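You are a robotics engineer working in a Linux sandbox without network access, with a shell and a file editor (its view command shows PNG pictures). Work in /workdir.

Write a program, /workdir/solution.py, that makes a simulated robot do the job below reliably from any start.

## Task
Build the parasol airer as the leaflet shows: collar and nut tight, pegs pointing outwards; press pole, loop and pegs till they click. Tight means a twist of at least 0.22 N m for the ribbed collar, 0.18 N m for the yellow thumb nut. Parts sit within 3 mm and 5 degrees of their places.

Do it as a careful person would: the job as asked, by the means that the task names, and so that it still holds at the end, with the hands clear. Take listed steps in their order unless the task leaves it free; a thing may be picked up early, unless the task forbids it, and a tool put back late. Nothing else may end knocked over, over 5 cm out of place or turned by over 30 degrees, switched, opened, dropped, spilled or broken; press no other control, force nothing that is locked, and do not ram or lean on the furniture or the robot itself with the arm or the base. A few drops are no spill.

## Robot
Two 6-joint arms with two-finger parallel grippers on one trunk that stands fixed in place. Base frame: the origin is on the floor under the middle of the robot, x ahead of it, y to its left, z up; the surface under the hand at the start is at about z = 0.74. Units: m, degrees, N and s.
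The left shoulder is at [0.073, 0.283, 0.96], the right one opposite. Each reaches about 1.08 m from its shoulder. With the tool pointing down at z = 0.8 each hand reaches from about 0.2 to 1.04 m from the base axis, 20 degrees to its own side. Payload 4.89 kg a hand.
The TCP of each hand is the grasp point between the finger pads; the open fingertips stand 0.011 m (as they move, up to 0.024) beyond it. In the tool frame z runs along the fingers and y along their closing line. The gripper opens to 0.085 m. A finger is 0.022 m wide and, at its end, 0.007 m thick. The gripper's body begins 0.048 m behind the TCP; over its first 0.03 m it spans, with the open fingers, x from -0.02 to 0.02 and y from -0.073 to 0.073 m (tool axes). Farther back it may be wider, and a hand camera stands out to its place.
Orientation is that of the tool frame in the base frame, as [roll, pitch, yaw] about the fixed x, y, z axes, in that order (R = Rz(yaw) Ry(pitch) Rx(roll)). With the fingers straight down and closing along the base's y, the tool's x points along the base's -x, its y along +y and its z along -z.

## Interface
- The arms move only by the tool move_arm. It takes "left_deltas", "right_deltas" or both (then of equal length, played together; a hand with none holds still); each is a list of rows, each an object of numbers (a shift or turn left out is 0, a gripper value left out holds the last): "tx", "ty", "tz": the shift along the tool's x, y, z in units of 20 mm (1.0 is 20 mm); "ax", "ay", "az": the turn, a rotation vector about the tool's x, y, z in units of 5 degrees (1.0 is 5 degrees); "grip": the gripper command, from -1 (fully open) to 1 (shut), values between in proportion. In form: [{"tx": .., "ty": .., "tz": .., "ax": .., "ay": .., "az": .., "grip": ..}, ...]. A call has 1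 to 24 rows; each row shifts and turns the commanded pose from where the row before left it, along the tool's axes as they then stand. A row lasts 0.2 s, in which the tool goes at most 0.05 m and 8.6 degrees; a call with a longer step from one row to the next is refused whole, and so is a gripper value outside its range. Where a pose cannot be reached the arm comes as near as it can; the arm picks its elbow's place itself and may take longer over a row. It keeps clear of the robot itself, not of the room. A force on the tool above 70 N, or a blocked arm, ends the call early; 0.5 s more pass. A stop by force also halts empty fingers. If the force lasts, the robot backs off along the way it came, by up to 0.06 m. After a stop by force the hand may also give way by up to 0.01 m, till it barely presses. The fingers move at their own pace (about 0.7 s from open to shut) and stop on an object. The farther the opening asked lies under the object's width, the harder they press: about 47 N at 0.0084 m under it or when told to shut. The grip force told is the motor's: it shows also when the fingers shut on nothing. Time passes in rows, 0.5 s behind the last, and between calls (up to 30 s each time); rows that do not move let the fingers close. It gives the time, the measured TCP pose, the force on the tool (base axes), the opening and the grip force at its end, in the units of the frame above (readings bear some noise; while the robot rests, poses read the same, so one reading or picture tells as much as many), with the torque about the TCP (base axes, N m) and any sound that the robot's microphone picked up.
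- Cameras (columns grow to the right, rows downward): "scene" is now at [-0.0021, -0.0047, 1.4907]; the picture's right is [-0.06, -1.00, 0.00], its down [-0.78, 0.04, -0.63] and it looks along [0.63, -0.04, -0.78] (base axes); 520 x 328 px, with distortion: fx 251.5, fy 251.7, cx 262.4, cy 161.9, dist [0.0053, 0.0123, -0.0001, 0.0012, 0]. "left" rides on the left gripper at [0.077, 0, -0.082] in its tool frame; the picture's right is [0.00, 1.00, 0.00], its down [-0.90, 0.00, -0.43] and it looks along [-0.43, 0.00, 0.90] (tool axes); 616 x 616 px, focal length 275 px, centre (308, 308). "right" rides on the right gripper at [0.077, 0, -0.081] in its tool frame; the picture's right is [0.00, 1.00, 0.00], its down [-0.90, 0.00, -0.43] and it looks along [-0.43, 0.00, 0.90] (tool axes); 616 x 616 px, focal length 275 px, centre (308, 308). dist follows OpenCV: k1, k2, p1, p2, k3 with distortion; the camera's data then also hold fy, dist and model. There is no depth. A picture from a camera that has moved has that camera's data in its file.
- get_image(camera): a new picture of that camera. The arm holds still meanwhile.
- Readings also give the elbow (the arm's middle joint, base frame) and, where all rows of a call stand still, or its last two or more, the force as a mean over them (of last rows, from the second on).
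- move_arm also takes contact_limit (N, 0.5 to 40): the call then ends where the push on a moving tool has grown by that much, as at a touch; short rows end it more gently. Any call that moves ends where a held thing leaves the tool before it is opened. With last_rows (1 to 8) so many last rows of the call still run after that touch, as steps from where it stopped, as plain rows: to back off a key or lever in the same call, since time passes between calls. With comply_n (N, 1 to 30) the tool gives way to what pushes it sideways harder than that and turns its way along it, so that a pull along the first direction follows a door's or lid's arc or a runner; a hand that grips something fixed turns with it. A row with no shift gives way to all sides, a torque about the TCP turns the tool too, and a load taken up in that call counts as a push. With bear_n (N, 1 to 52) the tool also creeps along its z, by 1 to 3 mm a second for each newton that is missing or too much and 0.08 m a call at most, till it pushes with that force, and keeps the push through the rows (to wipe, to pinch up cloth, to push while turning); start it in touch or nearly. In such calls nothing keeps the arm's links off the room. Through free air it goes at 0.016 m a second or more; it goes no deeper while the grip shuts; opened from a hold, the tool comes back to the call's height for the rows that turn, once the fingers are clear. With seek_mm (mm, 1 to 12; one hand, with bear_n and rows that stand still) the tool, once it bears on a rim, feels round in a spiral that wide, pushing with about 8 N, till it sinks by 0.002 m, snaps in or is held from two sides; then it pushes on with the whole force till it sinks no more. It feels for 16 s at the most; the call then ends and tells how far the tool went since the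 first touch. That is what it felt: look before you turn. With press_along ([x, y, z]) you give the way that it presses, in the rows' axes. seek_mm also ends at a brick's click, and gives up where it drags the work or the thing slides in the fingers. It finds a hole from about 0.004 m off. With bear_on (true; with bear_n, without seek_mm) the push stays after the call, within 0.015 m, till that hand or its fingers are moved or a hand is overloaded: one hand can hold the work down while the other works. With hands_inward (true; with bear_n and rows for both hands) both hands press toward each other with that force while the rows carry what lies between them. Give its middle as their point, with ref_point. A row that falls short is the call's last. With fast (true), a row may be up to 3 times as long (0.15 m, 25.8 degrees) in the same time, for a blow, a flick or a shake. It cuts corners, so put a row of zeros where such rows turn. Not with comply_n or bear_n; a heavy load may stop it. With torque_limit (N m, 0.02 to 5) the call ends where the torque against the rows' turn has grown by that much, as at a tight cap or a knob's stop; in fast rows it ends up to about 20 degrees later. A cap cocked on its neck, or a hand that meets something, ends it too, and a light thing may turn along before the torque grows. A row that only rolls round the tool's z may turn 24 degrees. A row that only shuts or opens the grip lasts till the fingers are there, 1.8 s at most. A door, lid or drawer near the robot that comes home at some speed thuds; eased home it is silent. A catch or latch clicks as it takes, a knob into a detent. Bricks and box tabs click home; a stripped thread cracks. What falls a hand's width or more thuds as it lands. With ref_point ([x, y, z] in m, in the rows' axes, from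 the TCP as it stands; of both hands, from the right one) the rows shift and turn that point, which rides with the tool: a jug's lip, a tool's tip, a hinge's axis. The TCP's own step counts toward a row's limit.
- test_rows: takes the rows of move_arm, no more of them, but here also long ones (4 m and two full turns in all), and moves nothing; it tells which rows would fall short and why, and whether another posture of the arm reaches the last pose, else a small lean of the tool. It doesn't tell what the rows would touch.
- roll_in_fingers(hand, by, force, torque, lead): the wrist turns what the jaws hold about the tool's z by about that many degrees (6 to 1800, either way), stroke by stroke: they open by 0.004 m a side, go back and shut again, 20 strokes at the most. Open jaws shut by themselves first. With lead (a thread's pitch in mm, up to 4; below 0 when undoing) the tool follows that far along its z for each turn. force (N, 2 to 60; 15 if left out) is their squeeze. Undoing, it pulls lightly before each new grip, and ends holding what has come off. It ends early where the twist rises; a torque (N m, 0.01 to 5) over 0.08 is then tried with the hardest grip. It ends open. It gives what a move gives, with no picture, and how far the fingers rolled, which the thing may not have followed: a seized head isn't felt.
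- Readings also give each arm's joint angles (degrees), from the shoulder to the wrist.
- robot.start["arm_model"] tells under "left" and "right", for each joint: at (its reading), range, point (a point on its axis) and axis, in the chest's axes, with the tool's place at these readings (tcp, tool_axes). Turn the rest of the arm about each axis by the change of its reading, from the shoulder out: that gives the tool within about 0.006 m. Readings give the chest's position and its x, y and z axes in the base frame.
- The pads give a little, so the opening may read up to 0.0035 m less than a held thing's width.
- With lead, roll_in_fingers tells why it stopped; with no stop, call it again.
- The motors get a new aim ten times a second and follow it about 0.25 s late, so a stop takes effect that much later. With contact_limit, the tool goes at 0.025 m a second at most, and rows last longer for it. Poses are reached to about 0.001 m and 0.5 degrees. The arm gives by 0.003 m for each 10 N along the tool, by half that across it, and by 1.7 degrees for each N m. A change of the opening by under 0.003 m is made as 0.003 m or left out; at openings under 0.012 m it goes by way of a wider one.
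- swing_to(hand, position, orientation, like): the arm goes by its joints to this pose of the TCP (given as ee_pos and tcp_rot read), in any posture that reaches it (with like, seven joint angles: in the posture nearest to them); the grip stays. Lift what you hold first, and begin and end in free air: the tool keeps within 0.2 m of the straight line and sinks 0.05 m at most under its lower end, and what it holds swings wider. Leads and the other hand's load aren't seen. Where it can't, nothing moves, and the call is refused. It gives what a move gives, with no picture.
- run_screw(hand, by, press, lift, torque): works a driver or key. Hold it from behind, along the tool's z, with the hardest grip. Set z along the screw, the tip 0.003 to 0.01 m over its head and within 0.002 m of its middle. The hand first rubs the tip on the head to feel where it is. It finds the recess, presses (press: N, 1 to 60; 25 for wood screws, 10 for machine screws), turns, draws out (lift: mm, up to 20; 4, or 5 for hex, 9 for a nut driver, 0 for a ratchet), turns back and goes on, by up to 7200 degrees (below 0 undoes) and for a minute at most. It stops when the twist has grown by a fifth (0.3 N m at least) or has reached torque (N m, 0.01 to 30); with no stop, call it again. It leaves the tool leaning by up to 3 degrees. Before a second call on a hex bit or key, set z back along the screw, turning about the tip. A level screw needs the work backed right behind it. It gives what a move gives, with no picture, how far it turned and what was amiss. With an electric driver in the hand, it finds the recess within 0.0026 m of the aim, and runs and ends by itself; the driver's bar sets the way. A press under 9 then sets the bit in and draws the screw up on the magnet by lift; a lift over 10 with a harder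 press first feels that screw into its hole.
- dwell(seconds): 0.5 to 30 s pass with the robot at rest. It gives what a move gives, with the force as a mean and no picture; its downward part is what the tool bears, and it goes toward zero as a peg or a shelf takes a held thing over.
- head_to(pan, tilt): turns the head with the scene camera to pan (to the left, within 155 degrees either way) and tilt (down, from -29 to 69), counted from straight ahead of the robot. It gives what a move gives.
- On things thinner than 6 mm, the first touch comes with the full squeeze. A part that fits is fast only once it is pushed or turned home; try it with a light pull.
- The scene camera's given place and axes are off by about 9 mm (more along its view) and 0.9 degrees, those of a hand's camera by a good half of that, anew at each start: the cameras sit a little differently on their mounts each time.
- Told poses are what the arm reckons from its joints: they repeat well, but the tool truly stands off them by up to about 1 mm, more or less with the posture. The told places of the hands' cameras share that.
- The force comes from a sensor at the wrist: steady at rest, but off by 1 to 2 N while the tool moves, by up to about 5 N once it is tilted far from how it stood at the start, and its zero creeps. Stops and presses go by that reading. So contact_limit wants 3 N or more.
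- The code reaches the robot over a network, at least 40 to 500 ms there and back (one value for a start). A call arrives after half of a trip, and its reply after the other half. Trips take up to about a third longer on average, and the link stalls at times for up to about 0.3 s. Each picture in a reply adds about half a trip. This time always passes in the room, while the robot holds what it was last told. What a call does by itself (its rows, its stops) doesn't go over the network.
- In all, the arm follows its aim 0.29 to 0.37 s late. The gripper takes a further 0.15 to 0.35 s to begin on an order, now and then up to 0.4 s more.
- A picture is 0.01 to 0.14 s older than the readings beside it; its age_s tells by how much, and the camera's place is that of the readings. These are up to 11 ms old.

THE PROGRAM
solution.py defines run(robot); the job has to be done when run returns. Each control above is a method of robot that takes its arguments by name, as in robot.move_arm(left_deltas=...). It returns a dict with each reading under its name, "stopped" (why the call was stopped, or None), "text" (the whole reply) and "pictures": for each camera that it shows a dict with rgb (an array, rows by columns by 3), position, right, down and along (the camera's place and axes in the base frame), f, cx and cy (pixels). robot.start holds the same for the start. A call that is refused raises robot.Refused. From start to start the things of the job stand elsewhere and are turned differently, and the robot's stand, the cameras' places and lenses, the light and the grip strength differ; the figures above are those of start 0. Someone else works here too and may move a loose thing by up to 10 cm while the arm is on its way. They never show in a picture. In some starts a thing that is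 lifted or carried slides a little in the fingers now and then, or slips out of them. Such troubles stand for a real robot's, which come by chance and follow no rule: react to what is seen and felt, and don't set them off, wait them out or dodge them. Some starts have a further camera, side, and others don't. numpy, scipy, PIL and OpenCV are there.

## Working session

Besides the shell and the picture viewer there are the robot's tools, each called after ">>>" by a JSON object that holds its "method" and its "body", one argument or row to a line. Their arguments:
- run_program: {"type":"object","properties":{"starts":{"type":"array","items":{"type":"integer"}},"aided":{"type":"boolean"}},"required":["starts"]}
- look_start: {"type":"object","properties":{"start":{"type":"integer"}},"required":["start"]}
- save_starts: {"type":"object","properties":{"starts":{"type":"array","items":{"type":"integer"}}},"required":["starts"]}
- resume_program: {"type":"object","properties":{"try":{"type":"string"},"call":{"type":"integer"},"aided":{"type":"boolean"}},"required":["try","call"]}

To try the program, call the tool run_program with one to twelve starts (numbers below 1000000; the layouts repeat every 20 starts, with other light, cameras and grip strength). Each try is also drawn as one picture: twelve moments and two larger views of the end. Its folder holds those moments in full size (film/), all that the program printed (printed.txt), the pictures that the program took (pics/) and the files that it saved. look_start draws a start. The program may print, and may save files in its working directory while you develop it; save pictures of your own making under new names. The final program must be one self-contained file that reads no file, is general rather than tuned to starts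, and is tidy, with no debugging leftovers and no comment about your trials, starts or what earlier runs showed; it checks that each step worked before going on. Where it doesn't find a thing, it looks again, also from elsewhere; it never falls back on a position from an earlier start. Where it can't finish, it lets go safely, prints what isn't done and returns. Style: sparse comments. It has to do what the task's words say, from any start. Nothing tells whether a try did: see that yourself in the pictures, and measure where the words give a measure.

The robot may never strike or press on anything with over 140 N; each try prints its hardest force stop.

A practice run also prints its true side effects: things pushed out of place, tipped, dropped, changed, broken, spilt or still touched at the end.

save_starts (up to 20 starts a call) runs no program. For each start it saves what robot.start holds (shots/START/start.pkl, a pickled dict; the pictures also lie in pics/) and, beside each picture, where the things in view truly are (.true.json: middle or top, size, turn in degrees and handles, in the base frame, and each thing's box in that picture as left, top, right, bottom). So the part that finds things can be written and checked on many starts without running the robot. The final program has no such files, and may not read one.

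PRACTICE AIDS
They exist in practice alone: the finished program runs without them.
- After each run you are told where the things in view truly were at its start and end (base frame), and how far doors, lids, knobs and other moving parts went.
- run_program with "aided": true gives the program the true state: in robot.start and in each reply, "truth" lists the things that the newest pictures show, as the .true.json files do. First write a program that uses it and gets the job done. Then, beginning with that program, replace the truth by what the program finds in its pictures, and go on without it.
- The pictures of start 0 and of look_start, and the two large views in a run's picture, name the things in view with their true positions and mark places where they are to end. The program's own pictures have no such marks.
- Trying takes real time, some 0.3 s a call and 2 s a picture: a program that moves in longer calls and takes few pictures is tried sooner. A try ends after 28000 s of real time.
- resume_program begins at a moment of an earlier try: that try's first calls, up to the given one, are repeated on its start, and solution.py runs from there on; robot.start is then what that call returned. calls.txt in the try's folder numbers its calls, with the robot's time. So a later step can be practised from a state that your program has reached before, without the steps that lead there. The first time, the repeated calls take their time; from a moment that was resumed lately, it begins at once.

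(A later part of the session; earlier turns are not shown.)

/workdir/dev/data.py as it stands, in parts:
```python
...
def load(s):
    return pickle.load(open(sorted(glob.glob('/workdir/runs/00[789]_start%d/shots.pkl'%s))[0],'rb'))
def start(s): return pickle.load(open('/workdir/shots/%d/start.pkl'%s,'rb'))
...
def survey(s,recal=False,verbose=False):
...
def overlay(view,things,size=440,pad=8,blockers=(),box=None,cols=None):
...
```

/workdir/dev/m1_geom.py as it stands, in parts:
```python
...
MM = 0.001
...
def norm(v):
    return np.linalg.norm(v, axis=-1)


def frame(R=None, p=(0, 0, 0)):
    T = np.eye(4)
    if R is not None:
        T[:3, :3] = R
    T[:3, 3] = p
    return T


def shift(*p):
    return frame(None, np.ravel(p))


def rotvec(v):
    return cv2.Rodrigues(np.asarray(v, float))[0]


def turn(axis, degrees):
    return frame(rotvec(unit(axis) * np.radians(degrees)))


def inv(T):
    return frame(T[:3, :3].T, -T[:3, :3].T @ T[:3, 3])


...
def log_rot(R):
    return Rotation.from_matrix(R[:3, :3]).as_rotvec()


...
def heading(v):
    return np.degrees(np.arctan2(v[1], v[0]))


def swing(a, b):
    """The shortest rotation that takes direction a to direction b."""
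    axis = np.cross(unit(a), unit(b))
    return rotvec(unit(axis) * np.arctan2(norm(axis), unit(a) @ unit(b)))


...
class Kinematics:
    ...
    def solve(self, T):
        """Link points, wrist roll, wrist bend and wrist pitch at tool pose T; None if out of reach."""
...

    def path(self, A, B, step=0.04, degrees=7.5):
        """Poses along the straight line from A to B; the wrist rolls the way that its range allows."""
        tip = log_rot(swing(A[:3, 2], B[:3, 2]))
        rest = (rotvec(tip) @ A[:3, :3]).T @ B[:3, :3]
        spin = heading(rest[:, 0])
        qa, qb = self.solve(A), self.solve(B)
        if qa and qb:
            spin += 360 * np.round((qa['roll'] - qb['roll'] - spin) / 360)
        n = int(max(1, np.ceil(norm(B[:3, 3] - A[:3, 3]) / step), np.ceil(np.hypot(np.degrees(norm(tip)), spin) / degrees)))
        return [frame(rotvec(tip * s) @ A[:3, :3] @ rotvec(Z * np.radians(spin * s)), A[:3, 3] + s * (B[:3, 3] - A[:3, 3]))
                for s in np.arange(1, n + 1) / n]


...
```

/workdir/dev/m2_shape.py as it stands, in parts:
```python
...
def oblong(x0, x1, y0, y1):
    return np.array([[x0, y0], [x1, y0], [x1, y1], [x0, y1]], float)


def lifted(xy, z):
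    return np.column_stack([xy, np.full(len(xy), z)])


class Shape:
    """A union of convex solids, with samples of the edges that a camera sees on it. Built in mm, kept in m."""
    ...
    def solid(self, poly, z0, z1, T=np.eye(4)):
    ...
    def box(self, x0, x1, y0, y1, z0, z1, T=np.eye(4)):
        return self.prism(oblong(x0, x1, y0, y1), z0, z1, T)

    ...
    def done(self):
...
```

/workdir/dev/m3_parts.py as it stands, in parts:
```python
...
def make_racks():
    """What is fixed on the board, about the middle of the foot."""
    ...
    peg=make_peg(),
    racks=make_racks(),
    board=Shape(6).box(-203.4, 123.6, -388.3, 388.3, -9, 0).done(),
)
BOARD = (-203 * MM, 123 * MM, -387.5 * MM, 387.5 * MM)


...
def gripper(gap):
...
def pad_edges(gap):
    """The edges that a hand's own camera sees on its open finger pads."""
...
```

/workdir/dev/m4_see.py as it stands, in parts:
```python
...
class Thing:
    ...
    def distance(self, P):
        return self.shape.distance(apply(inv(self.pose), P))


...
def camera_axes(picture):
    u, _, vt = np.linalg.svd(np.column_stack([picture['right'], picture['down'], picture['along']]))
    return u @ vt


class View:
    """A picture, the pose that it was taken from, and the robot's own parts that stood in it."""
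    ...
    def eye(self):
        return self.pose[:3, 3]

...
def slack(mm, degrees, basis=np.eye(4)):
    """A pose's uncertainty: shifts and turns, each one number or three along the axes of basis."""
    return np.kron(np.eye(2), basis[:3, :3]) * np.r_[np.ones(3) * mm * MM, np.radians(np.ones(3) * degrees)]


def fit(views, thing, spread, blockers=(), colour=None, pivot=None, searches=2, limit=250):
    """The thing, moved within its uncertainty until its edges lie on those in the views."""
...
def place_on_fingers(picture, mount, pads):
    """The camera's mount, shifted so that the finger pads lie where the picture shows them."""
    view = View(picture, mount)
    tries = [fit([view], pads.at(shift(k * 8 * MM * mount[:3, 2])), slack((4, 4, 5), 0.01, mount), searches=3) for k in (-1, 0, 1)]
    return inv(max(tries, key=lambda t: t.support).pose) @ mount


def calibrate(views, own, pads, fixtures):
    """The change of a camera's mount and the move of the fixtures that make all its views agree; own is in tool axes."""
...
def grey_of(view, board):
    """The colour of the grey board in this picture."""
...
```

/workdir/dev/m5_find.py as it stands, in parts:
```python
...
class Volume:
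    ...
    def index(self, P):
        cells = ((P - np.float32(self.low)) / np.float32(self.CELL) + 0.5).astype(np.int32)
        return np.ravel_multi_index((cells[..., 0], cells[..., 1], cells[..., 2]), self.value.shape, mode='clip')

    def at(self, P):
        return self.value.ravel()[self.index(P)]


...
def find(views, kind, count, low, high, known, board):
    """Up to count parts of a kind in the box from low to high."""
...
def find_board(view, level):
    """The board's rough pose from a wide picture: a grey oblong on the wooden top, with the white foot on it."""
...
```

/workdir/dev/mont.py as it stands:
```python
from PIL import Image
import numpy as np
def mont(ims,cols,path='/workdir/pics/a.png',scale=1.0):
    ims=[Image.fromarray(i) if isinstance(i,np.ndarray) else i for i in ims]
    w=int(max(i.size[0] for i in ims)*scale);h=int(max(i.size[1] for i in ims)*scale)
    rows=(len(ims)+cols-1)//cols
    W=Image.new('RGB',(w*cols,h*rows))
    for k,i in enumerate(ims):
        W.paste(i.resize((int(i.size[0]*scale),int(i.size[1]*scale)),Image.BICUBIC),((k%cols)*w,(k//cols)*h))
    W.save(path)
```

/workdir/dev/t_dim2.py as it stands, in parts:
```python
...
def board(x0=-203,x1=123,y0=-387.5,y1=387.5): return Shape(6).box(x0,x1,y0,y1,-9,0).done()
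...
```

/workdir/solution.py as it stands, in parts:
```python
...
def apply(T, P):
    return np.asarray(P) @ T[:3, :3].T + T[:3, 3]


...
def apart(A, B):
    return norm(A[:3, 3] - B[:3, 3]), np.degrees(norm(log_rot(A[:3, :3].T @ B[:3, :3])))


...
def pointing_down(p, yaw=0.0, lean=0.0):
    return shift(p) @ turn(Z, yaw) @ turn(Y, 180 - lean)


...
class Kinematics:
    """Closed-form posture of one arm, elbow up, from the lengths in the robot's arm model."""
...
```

View /workdir/pics/a.png

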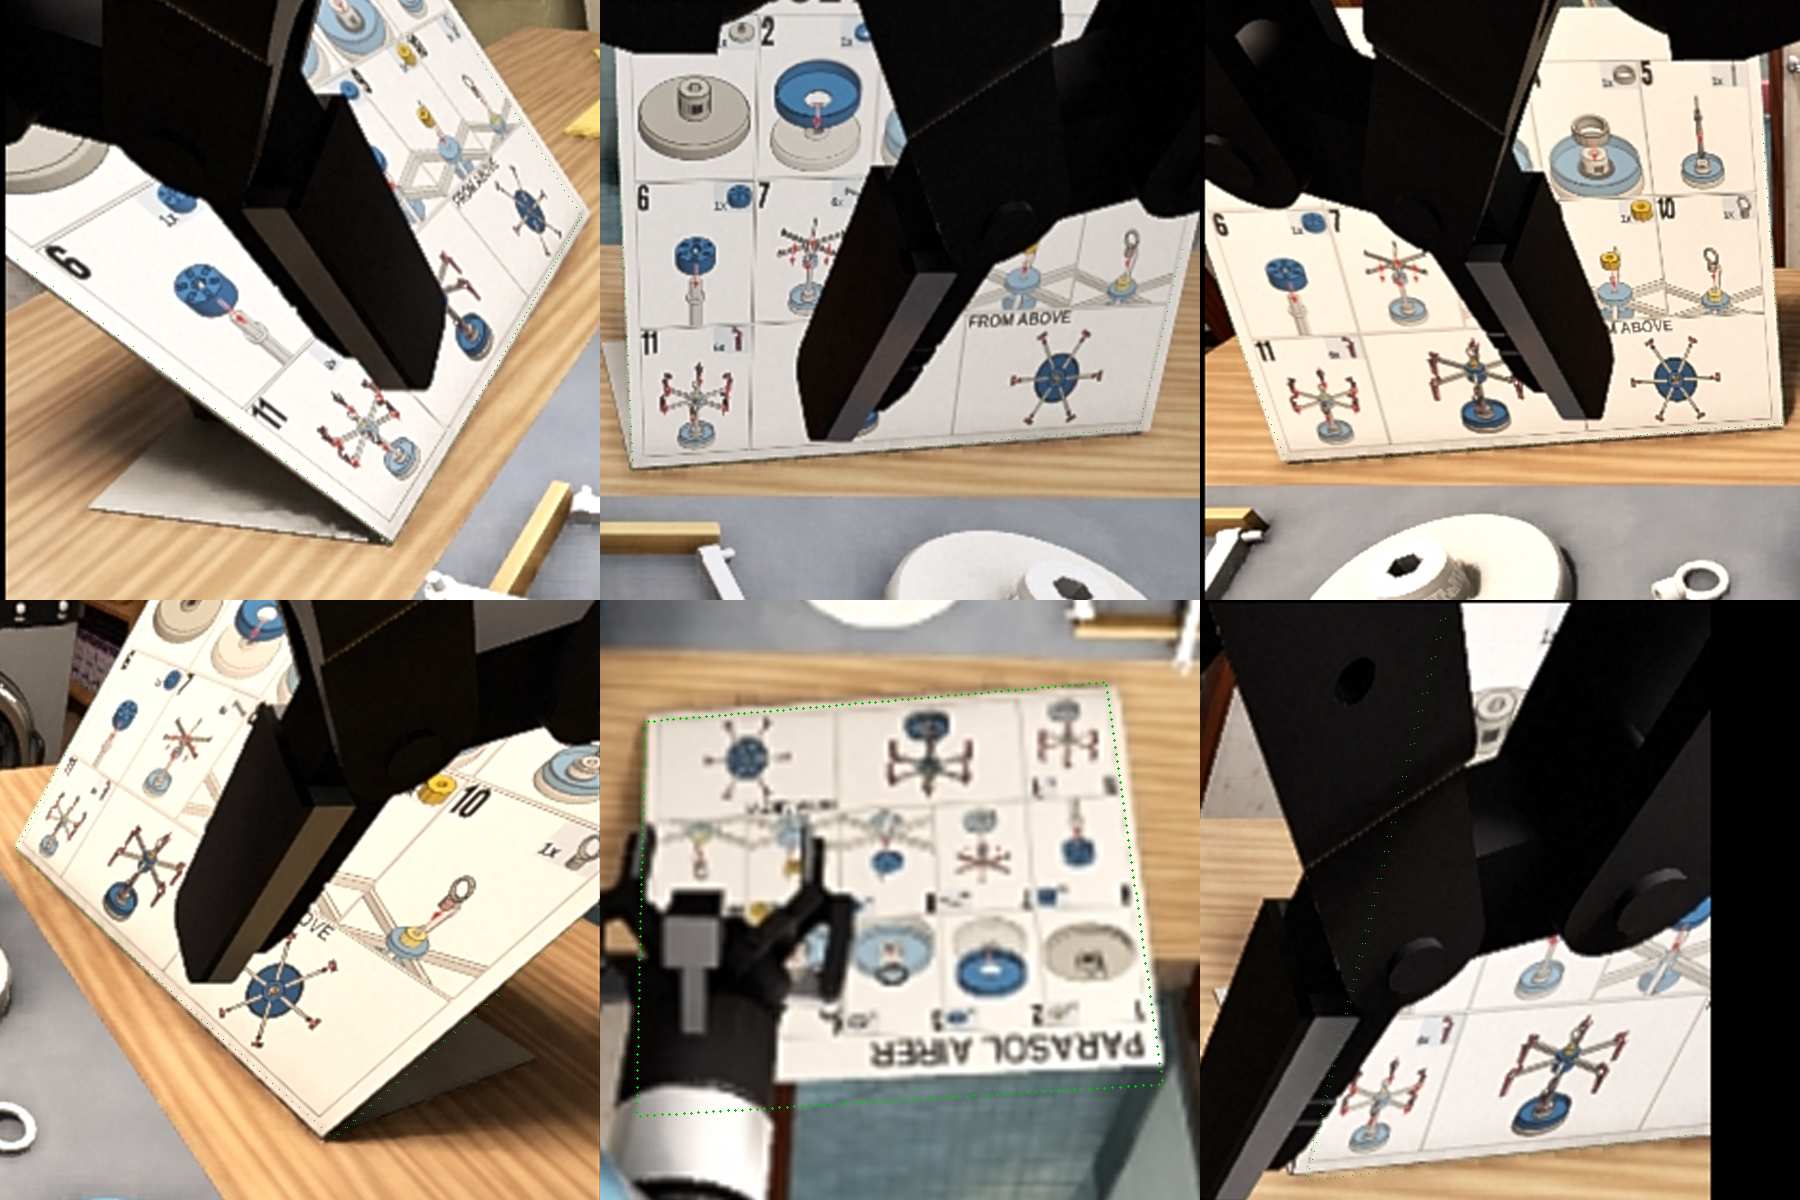

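```bash
cd /workdir/dev; python3 - <<'E'
s=open('m3_parts.py').read()
s=s.replace("    racks=make_racks(),\n","    racks=make_racks(),\n    leaflet=Shape(7).box(0, 3, -210, 210, 0, 310, turn(Y, 28.5)).solid(oblong(0, 130, -210, 210), 0, 2).done(),\n")
s=s.replace("BOARD = (-203 * MM, 123 * MM, -387.5 * MM, 387.5 * MM)\n","")
open('m3_parts.py','w').write(s)
s=open('m1_geom.py').read()
a=s.index("    def path(self")
s=s[:a]+'''    def between(self, A, B):
        """The straight way from A to B as a function of its share, with its length and turn; the wrist rolls within its range."""
        tip = log_rot(swing(A[:3, 2], B[:3, 2]))
        spin = heading(((rotvec(tip) @ A[:3, :3]).T @ B[:3, :3])[:, 0])
        qa, qb = self.solve(A), self.solve(B)
        if qa and qb:
            spin += 360 * np.round((qa['roll'] - qb['roll'] - spin) / 360)

        def pose(s):
            return frame(rotvec(tip * s) @ A[:3, :3] @ rotvec(Z * np.radians(spin * s)), A[:3, 3] + s * (B[:3, 3] - A[:3, 3]))
        return pose, norm(B[:3, 3] - A[:3, 3]), np.hypot(np.degrees(norm(tip)), spin)


def eased(steps):
    """Shares of a way that is so many full steps long, with a soft start and a softer end."""
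    for n in itertools.count(1):
        k = np.arange(n)
        pace = np.minimum(np.minimum(0.45 * (k + 1), 0.12 * (n - k) ** 1.6), 1)
        if pace.sum() >= steps:
            return np.cumsum(pace) / pace.sum()


def rows_along(T, poses):
    rows = []
    for P in poses:
        D = inv(T) @ P
        rows.append(dict(zip(('tx', 'ty', 'tz', 'ax', 'ay', 'az'),
                             map(float, [*D[:3, 3] / 0.02, *np.degrees(log_rot(D)) / 5]))))
        T = P
    return rows
'''
open('m1_geom.py','w').write(s)
E
cat >> m5_find.py <<'E'


def find_leaflet(views, board, known):
    starts = [Thing('leaflet', board.pose @ shift(0.185, y, -0.008)) for y in np.linspace(-0.15, 0.15, 7)]
    fits = [fit(views, t, slack((22, 22, 0.1), (0.01, 0.01, 6)), known, pivot=t.pose[:3, 3], searches=3, limit=80) for t in starts]
    best = max(fits, key=lambda t: t.support)
    return fit(views, best, slack((8, 8, 0.1), (0.01, 0.01, 2)), known, pivot=best.pose[:3, 3], limit=150)
E
cat > t_x.py <<'E'
from data import *
from m5_find import *
ims=[]
for s in range(1,17):
    V,O,truth,cal=survey(s); t=time.time()
    L=find_leaflet(V['left']+V['right'],Thing('board',shift(O)),[]); print(s,'%.1fs %.2f'%(time.time()-t,L.support),(L.pose[:3,3]-O)*1000,heading(L.pose[:,0]).round(1))
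    S=start(s); pic=S['pictures']['scene']; sv=View(pic,frame(camera_axes(pic),pic['position']))
    ims.append(overlay(sv,[L],size=400,pad=15)[::-1,::-1].copy())
mont(ims,4,scale=.8)
E
python3 t_x.py
```

```text
1 0.6s 0.50 [187.36   8.09  -7.97] -3.7
2 0.6s 0.54 [173.78   9.06  -7.99] -4.4
3 0.6s 0.51 [ 171.63 -130.19   -7.99] 5.8
4 0.6s 0.58 [179.79  78.98  -7.95] 5.0
5 0.6s 0.54 [182.43  63.51  -7.98] -9.2
6 0.6s 0.59 [152.88  -2.46  -7.96] 2.5
7 0.5s 0.57 [187.26  81.28  -7.96] -0.4
8 0.5s 0.54 [180.38  16.89  -7.98] 4.1
9 0.5s 0.51 [186.55 -72.43  -7.99] -6.1
10 0.6s 0.51 [158.77  42.25  -7.97] -2.7
11 0.5s 0.54 [193.24  -2.64  -7.98] 9.1
12 0.6s 0.58 [182.15  36.07  -7.99] 2.2
13 0.6s 0.58 [208.46  39.42  -7.97] -4.7
14 0.6s 0.60 [197.23  29.52  -8.  ] 3.7
15 0.7s 0.54 [ 173.82 -148.81   -7.98] 7.0
16 0.6s 0.64 [184.03   3.06  -8.  ] 6.9
```

View /workdir/pics/a.png

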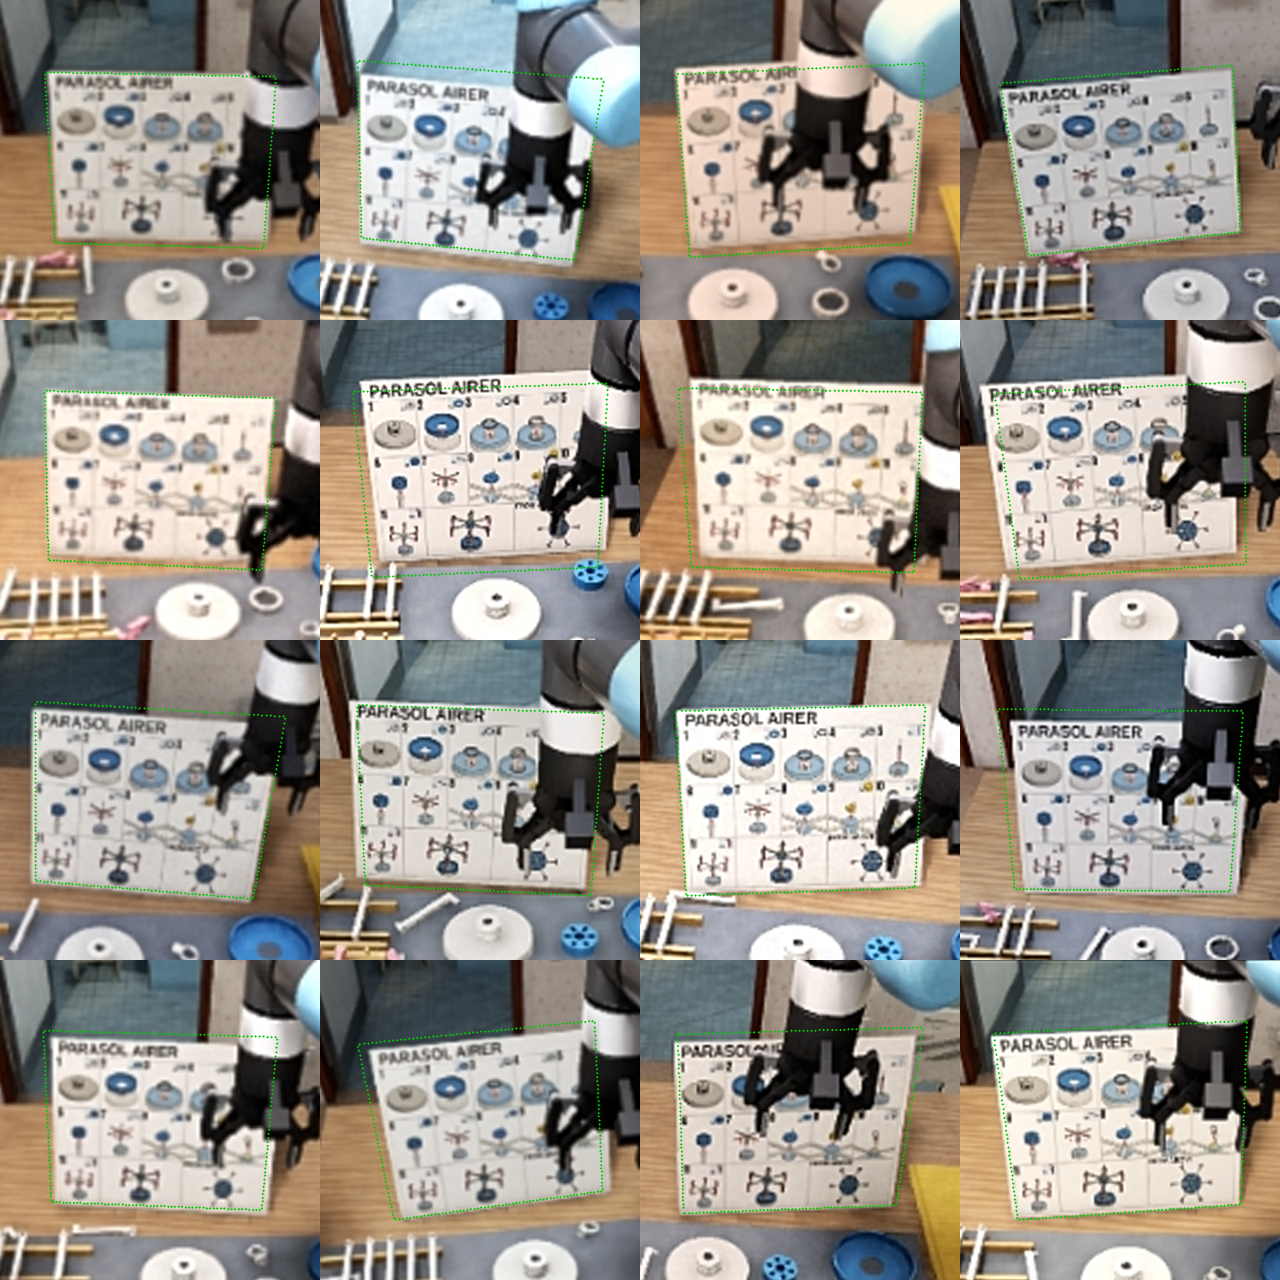

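```bash
cd /workdir/dev; cat > m6_move.py <<'E'
from m5_find import *


# ---------------------------------------------------------------- moving the hands

class Trouble(Exception):
    """A step did not work out; it may be tried again."""


class Hand:
    def __init__(self, start, name):
        self.name, self.side = name, 1 if name == 'left' else -1
        self.arm = Kinematics(start['arm_model'][name], np.array(start['chest position']))
        self.offset, self.load = np.zeros(3), None
        self.read(start)
        self.aim = self.pose
        picture = start['pictures'][name]
        self.told = self.mount = inv(self.pose) @ frame(camera_axes(picture), picture['position'])

    def read(self, reply):
        R = Rotation.from_euler('xyz', reply[self.name + '_tcp_rot'], degrees=True).as_matrix()
        self.pose = frame(R, reply[self.name + '_ee_pos'] + self.offset)
        self.gap, self.squeeze = reply[self.name + '_finger_gap'], reply[self.name + '_grip_force']
        self.force, self.moment = np.array(reply[self.name + '_ft_force']), np.array(reply[self.name + '_moment'])

    def body(self, T=None, gap=None):
        T = self.pose if T is None else T
        return [Thing('hand', T, gripper(self.gap if gap is None else gap)), Thing('hand', T, CAMERA_HOUSING)]

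    def held(self, T=None):
        return [self.load.at((self.pose if T is None else T) @ self.load.pose)] if self.load else []

    def links(self, T):
        """Balls (x, y, z, radius) that cover the arm from the wrist to the shoulder."""
        q = self.arm.solve(T)
        chain = [apply(T, -0.16 * Z), q['w'], q['p5'], q['p4'], q['elbow'], self.arm.shoulder]
        return np.vstack([np.column_stack([np.linspace(a, b, n), np.full(n, r)]) for a, b, n, r in
                          zip(chain, chain[1:], (4, 4, 5, 12, 12), (0.048, 0.058, 0.06, 0.058, 0.07))])

    def reaches(self, T):
        if not self.arm.reaches(T):
            return False
        balls = self.links(T)[13:]
        tool = apply(T, np.outer([0, -0.06, -0.12], Z) + np.outer([0, 0, 0.03], X))
        return np.min(norm(balls[:, None, :3] - tool) - balls[:, None, 3]) > 0.085


class Room:
    """What a hand has to keep clear of."""
    FAR = 0.02
    BERTH = dict(leaflet=0.008, hand=0.004)

    def __init__(self, things, board, balls=np.zeros((0, 4))):
        self.board, self.balls = board, balls
        parts = [lifted(apply(t.pose, t.shape.points), self.BERTH.get(t.kind, 0)) for t in things]
        self.points = np.float32(np.vstack(parts + [np.zeros((1, 4))]))
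        self.tree = cKDTree(self.points[::5, :3])

    def floor(self, P):
        local = apply(inv(self.board.pose), P)
        over = self.board.shape.distance(local * [1, 1, 0]) < 0.012
        return np.min(local[:, 2] + np.where(over, 0, 9 * MM))

    def around(self, thing):
        """The points near a thing, in its own axes, and the berth that each wants."""
        back = np.float32(inv(thing.pose))
        low, high = thing.shape.hull.min(0) - self.FAR, thing.shape.hull.max(0) + self.FAR
        near = self.points[np.abs(self.points[:, :3] @ back[2, :3] + back[2, 3] - (low[2] + high[2]) / 2) < (high[2] - low[2]) / 2]
        P = apply(back, near[:, :3])
        inside = (P[:, 0] > low[0]) & (P[:, 0] < high[0]) & (P[:, 1] > low[1]) & (P[:, 1] < high[1])
        return P[inside], near[inside, 3]

    def gap_to(self, thing, floor=True):
        P, berth = self.around(thing)
        if thing.kind == 'hand':
            berth = berth + 3 * MM * (P[:, 2] < -0.03)
        least = np.min(thing.shape.distance(P) - berth, initial=self.FAR)
        return min(least, self.floor(apply(thing.pose, thing.shape.hull))) if floor else least

    def clearance(self, hand, T, gap, load=None):
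        if not hand.reaches(T):
            return -1
        balls = hand.links(T)
        least = min(np.min(self.tree.query(balls[:, :3], distance_upper_bound=0.12)[0] - balls[:, 3]),
                    np.min(balls[:, 2] - balls[:, 3]) - self.board.pose[2, 3]) - 0.008
        if len(self.balls):
            own = np.vstack([balls, lifted(apply(T, [(0, 0, -0.02), (0, 0, -0.07), (0.05, 0, -0.1), (0, 0, -0.12)]), 0.06)])
            least = min(least, np.min(norm(own[:, None, :3] - self.balls[:, :3]) - own[:, None, 3] - self.balls[:, 3]) - 0.015)
        for thing in hand.body(T, gap) + ([load.at(T @ load.pose)] if load else []):
            if least > -0.004:
                least = min(least, self.gap_to(thing))
        return least


def route(hand, room, start, goal, gap, load):
    """Waypoints of a free way from start to goal, as short and as low as may be; None if there is none."""
    ends = [room.clearance(hand, T, gap, load) for T in (start, goal)]

    def free(A, B):
        pose, length, degrees = hand.arm.between(A, B)
        s, span = 0, max(length + 0.15 * np.radians(degrees), 1e-6)
        while s < 1:
            T = pose(s)
            need = min([0.008] + [max(e, -0.003) - 0.001 + 0.15 * norm(T[:3, 3] - E[:3, 3]) for e, E in zip(ends, (start, goal))])
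            room_left = room.clearance(hand, T, gap, load)
            if room_left < need:
                return False
            s += max(room_left, 0.006) / span
        return True

    def raised(T, back, z):
        T = T @ shift(0, 0, -back)
        return shift(0, 0, max(0, z - T[2, 3])) @ T

    ways, random = [[]], np.random.default_rng(0)
    for z, back in itertools.product(min(start[2, 3], goal[2, 3]) + np.arange(0.03, 0.46, 0.035), (0, 0.05)):
        a, b = raised(start, back, z), raised(goal, back, z)
        ways += [[a], [b], [a, b]]
        for _ in range(3):
            middle = hand.arm.between(a, b)[0](random.uniform(0.2, 0.8))
            ways.append([a, shift(random.uniform([-0.2, -0.2, 0], [0.08, 0.2, 0.05])) @ middle, b])
        ways.append([a, pointing_down((a[:3, 3] + b[:3, 3]) / 2), b])
    known = {}

    def leg(A, B):
        key = A.tobytes() + B.tobytes()
        if key not in known:
            known[key] = free(A, B)
        return known[key]

    for way in sorted(([start, *way, goal] for way in ways),
                      key=lambda w: sum(norm(b[:3, 3] - a[:3, 3]) + 0.02 for a, b in zip(w, w[1:]))):
        if all(leg(a, b) for a, b in zip(way, way[1:])):
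            return way[1:]
    return None


class Rig:
    """The robot's two hands and what they know of the table."""

    def __init__(self, robot):
        self.robot = robot
        self.left, self.right = self.hands = [Hand(robot.start, name) for name in ('left', 'right')]
        self.board, self.fixed, self.loose, self.built = None, [], [], []

    def other(self, hand):
        return self.right if hand is self.left else self.left

    def things(self, *without):
        return [t for t in self.fixed + self.built + self.loose if t not in without]

    def room(self, hand, *without, alone=False):
        other = self.other(hand)
        if alone:
            return Room(self.things(*without), self.board)
        return Room(self.things(*without) + other.body() + other.held(), self.board, other.links(other.pose))

    def call(self, control, **arguments):
        try:
            reply = getattr(self.robot, control)(**arguments)
        except self.robot.Refused as refusal:
            raise Trouble(f'{control} was refused: {refusal}')
        for hand in self.hands:
            hand.read(reply)
        return reply

    def play(self, tracks, gap=None, **options):
        """Runs the hands through lists of poses; returns the last reply."""
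        count = max(map(len, tracks.values()))
        for k in range(0, count, 24):
            rows = {}
            for hand, poses in tracks.items():
                part = (poses + poses[-1:] * count)[k:min(k + 24, count)]
                rows[hand.name + '_deltas'], hand.aim = rows_along(hand.aim, part), part[-1]
                if gap is not None and k == 0:
                    rows[hand.name + '_deltas'][0]['grip'] = float(np.clip(1 - 2 * gap / OPEN, -1, 1))
            reply = self.call('move_arm', **rows, **options)
            for hand in tracks:
                miss, degrees = apart(hand.aim, hand.pose)
                if reply['stopped'] or miss > 0.004 or degrees > 2 or 'bear_n' in options:
                    hand.aim = hand.pose
            if reply['stopped']:
                break
        return reply

    def track(self, hand, waypoints, step, degrees):
        poses, A = [], hand.aim
        for B in waypoints:
            pose, length, spin = hand.arm.between(A, B)
            poses += [pose(s) for s in eased(max(length / step, spin / degrees))]
            A = B
        return poses

    def line(self, hand, *waypoints, step=0.02, gap=None, **options):
        return self.play({hand: self.track(hand, waypoints, step, 8)}, gap, **options)

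    def grip(self, hand, gap):
        return self.play({hand: [hand.aim]}, gap)

    def travel(self, hand, goal, gap=None, then=(), room=None):
        """Takes a hand to a pose by a free way, and on through the poses in then."""
        way = route(hand, room or self.room(hand), hand.aim, goal, max(hand.gap, gap or 0), hand.load)
        if way is None:
            raise Trouble(f'no free way for the {hand.name} hand')
        step, degrees = (0.045, 13) if hand.load else (0.07, 20)
        reply = self.play({hand: self.track(hand, [*way, *then], step, degrees)}, gap, fast=True)
        if reply['stopped'] or apart(hand.pose, [goal, *then][-1])[0] > 0.004:
            raise Trouble(f'the {hand.name} hand did not arrive: {reply["stopped"]}')

    def snap(self, hand):
        picture = self.robot.get_image(camera=hand.name)['pictures'][hand.name]
        tool = frame(camera_axes(picture) @ hand.told[:3, :3].T, hand.pose[:3, 3])
        view = View(picture, tool @ hand.mount, hand.body()[:1] + self.other(hand).body())
        view.picture = picture
        if self.board:
            view.grey = grey_of(view, self.board)
        return view


def looking_at(hand, point, distance, yaw, slant):
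    """The tool pose that puts the camera at a distance from a point, slant degrees off the vertical."""
    T = pointing_down((0, 0, 0), yaw, slant - 13.5)
    return shift(point + distance * apply(turn(Z, yaw) @ turn(Y, -slant), Z) - apply(T, hand.mount[:3, 3])) @ T
E
cat > m7_survey.py <<'E'
from m6_move import *


# ---------------------------------------------------------------- getting to know the table

LEVEL = 0.749
KIT = dict(peg=6, arm=6, dish=1, hub=1, disc=1, nut=1, gasket=1, collar=1, loop=1, pole=1)
ROUND_VIEWS = ((0, 3), (-75, 28), (-145, 26), (0, 30), (75, 28), (145, 26))


class Survey(Rig):
    def survey(self):
        """Finds the board, corrects both hand cameras, and finds the parts."""
        picture = self.robot.start['pictures']['scene']
        rough = find_board(View(picture, frame(camera_axes(picture), picture['position'])), LEVEL)[1]
        views = {hand: [] for hand in self.hands}
        for yaw, slant in ROUND_VIEWS:
            goals = {h: looking_at(h, apply(rough, (-0.03, h.side * 0.23, 0)), 0.32, yaw, slant) for h in self.hands}
            self.play({h: self.track(h, [goals[h]], 0.09, 22) for h in self.hands}, fast=True)
            for hand in self.hands:
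                views[hand].append(self.snap(hand))
        places = [self.correct(hand, views[hand], rough) for hand in self.hands]
        origin = self.left.arm.between(*places)[0](0.5)
        self.board = Thing('board', origin)
        for hand, place in zip(self.hands, places):
            hand.offset = origin[:3, 3] - place[:3, 3]
            hand.pose, hand.aim = shift(hand.offset) @ hand.pose, shift(hand.offset) @ hand.aim
            for view in views[hand]:
                view.pose = origin @ inv(place) @ view.pose
                view.grey = grey_of(view, self.board)
        self.built, self.fixed = [Thing('foot', origin)], [Thing('racks', origin)]
        both = views[self.left] + views[self.right]
        self.fixed.append(find_leaflet(both, self.board, self.things()))
        for kind, count in KIT.items():
            side = dict(peg=1, arm=1, pole=0).get(kind, -1)
            low, high = origin[:3, 3] + [(-0.27, -0.47 if side < 0 else -0.13, -0.014), (0.2, 0.47 if side > 0 else 0.13, 0.1)]
            self.loose += find(views[self.left if side > 0 else self.right] if side else both, kind, count, low, high, self.things(), self.board)
        return views

    def correct(self, hand, views, rough):
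        """Corrects a hand camera's mount from its views; returns where they put the board."""
        pads = Thing('pads', np.eye(4), pad_edges(hand.gap))
        mean = dict(views[0].picture, rgb=np.uint8(np.mean([v.rgb for v in views], 0)))
        mount = place_on_fingers(mean, hand.mount, pads)
        for view in views:
            view.pose = view.pose @ inv(hand.mount) @ mount
        foot = fit(views, Thing('foot', rough), slack((20, 20, 3), 0.01), searches=4)
        board = fit(views, Thing('board', foot.pose), slack((4, 4, 2), (0.01, 0.01, 3)), [foot], pivot=foot.middle, searches=3)
        change, move = calibrate(views, View(mean, mount), pads, [Thing(kind, board.pose) for kind in ('foot', 'racks', 'board')])
        hand.mount = mount @ change
        return move @ board.pose
E
cat > x_dev.py <<'E'
import pickle,os,time
np.set_printoptions(precision=2,suppress=True,linewidth=170)
cv2.setNumThreads(1)
class Spy:
    """counts calls and prints replies"""
    def __init__(s,robot,n=0,verbose=1): s.r=robot; s.start=robot.start; s.Refused=robot.Refused; s.n=n; s.verbose=verbose; s.job=None; s.last=robot.start
    def __getattr__(s,name):
        def f(**kw):
            r=getattr(s.r,name)(**kw); s.n+=1
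            if name not in('get_image','test_rows'):
                s.last=r
                o={k:v for k,v in kw.items() if not k.endswith('_deltas')}; hs=[k[:-7] for k in kw if k.endswith('_deltas')] or [kw.get('hand')]
                if s.verbose:
                    out=''
                    for h in hs:
                        if h and s.job:
                            H=getattr(s.job,h); T=frame(Rotation.from_euler('xyz',r[h+'_tcp_rot'],degrees=True).as_matrix(),r[h+'_ee_pos']+H.offset)
                            O=s.job.board.pose[:3,3] if s.job.board else 0
                            out+=' %s p%s e%s %.1f F%s M%s gap %.1f/%.0f'%(h[0],np.round((T[:3,3]-O)*1000,1),np.round((T-H.aim)[:3,3]*1000,1),apart(T,H.aim)[1],r[h+'_ft_force'],r[h+'_moment'],r[h+'_finger_gap']*1000,r[h+'_grip_force'])
                    extra=[l for l in r['text'].split('\n') if l.strip() and not l.startswith(('t:','left_','right_','chest','head pan'))]
                    print('#%d t%.0f %s %s%s %s'%(s.n,r['t'],name if name!='move_arm' else 'n%d'%len(kw[hs[0]+'_deltas']),o or '',out,extra or ''),flush=True)
            return r
        return f
def rel(job,T):
    T=inv(job.board.pose)@T
    return '%s %s'%(np.round(T[:3,3]*1000,1),np.round(Rotation.from_matrix(T[:3,:3]).as_euler('xyz',degrees=True),1))
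class Pick(pickle.Pickler):
    def persistent_id(s,o):
        if type(o).__name__=='Shape':
            for k,v in SHAPES.items():
                if v is o: return ('S',k)
            for k,v in GRIPPERS.items():
                if v is o: return ('G',k)
            return ('C',0)
        if isinstance(o,Spy): return ('R',0)
        if isinstance(o,type) and o.__name__ in globals() and globals()[o.__name__] is o and o.__name__[0].isupper() and o.__name__ not in('Rotation',): return ('T',o.__name__)
class Unpick(pickle.Unpickler):
    def persistent_load(s,p): return dict(S=lambda k:SHAPES[k],G=lambda k:gripper(k*MM),C=lambda k:CAMERA_HOUSING,R=lambda k:None,T=lambda k:globals()[k])[p[0]](p[1])
def checkpoint(job,name):
    with open('ck_%s.pkl'%name,'wb') as f: Pick(f).dump((job,job.robot.n))
    print('== checkpoint',name,'call',job.robot.n,flush=True)
def restore(robot,path,cls=None):
    job,n=Unpick(open(path,'rb')).load()
    if cls: job.__class__=cls
    job.robot=Spy(robot,n); job.robot.job=job
    for h in job.hands:
        p=h.pose; h.read(robot.start); print('restored',h.name,(h.pose-p)[:3,3]*1000)
    return job
def fresh(robot,cls):
    spy=Spy(robot); job=cls(spy); spy.job=job; return job
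def keep(name,obj):
    with open(name+'.pkl','wb') as f: Pick(f).dump(obj)
def fetch(path): return Unpick(open(path,'rb')).load()
E
cat > e4.py <<'E'
def run(robot):
    job=fresh(robot,Survey)
    views=job.survey()
    print('origin',job.board.pose[:3,3],heading(job.board.pose[:,0]),job.left.offset*1000)
    for t in job.loose: print(t.kind,rel(job,t.pose),'%.2f'%t.merit)
    checkpoint(job,'survey')
    keep('views',[views[h] for h in job.hands])
E
cat > mk.sh <<'E'
#!/bin/bash
# usage: mk.sh extra1.py extra2.py ...  -> solution.py from all m*.py modules plus the extras
cd /workdir/dev
for f in m[0-9]*.py "$@"; do grep -v -E '^from (m[0-9]|x_)[a-z_0-9]* import' $f; done > ../solution.py
python3 -m py_compile ../solution.py
E
./mk.sh x_dev.py e4.py; cd ..; time python3 -c "import solution"; env | grep -i -E 'omp|blas'
```

```text
real	0m1.492s
user	0m1.379s
sys	0m0.200s
```

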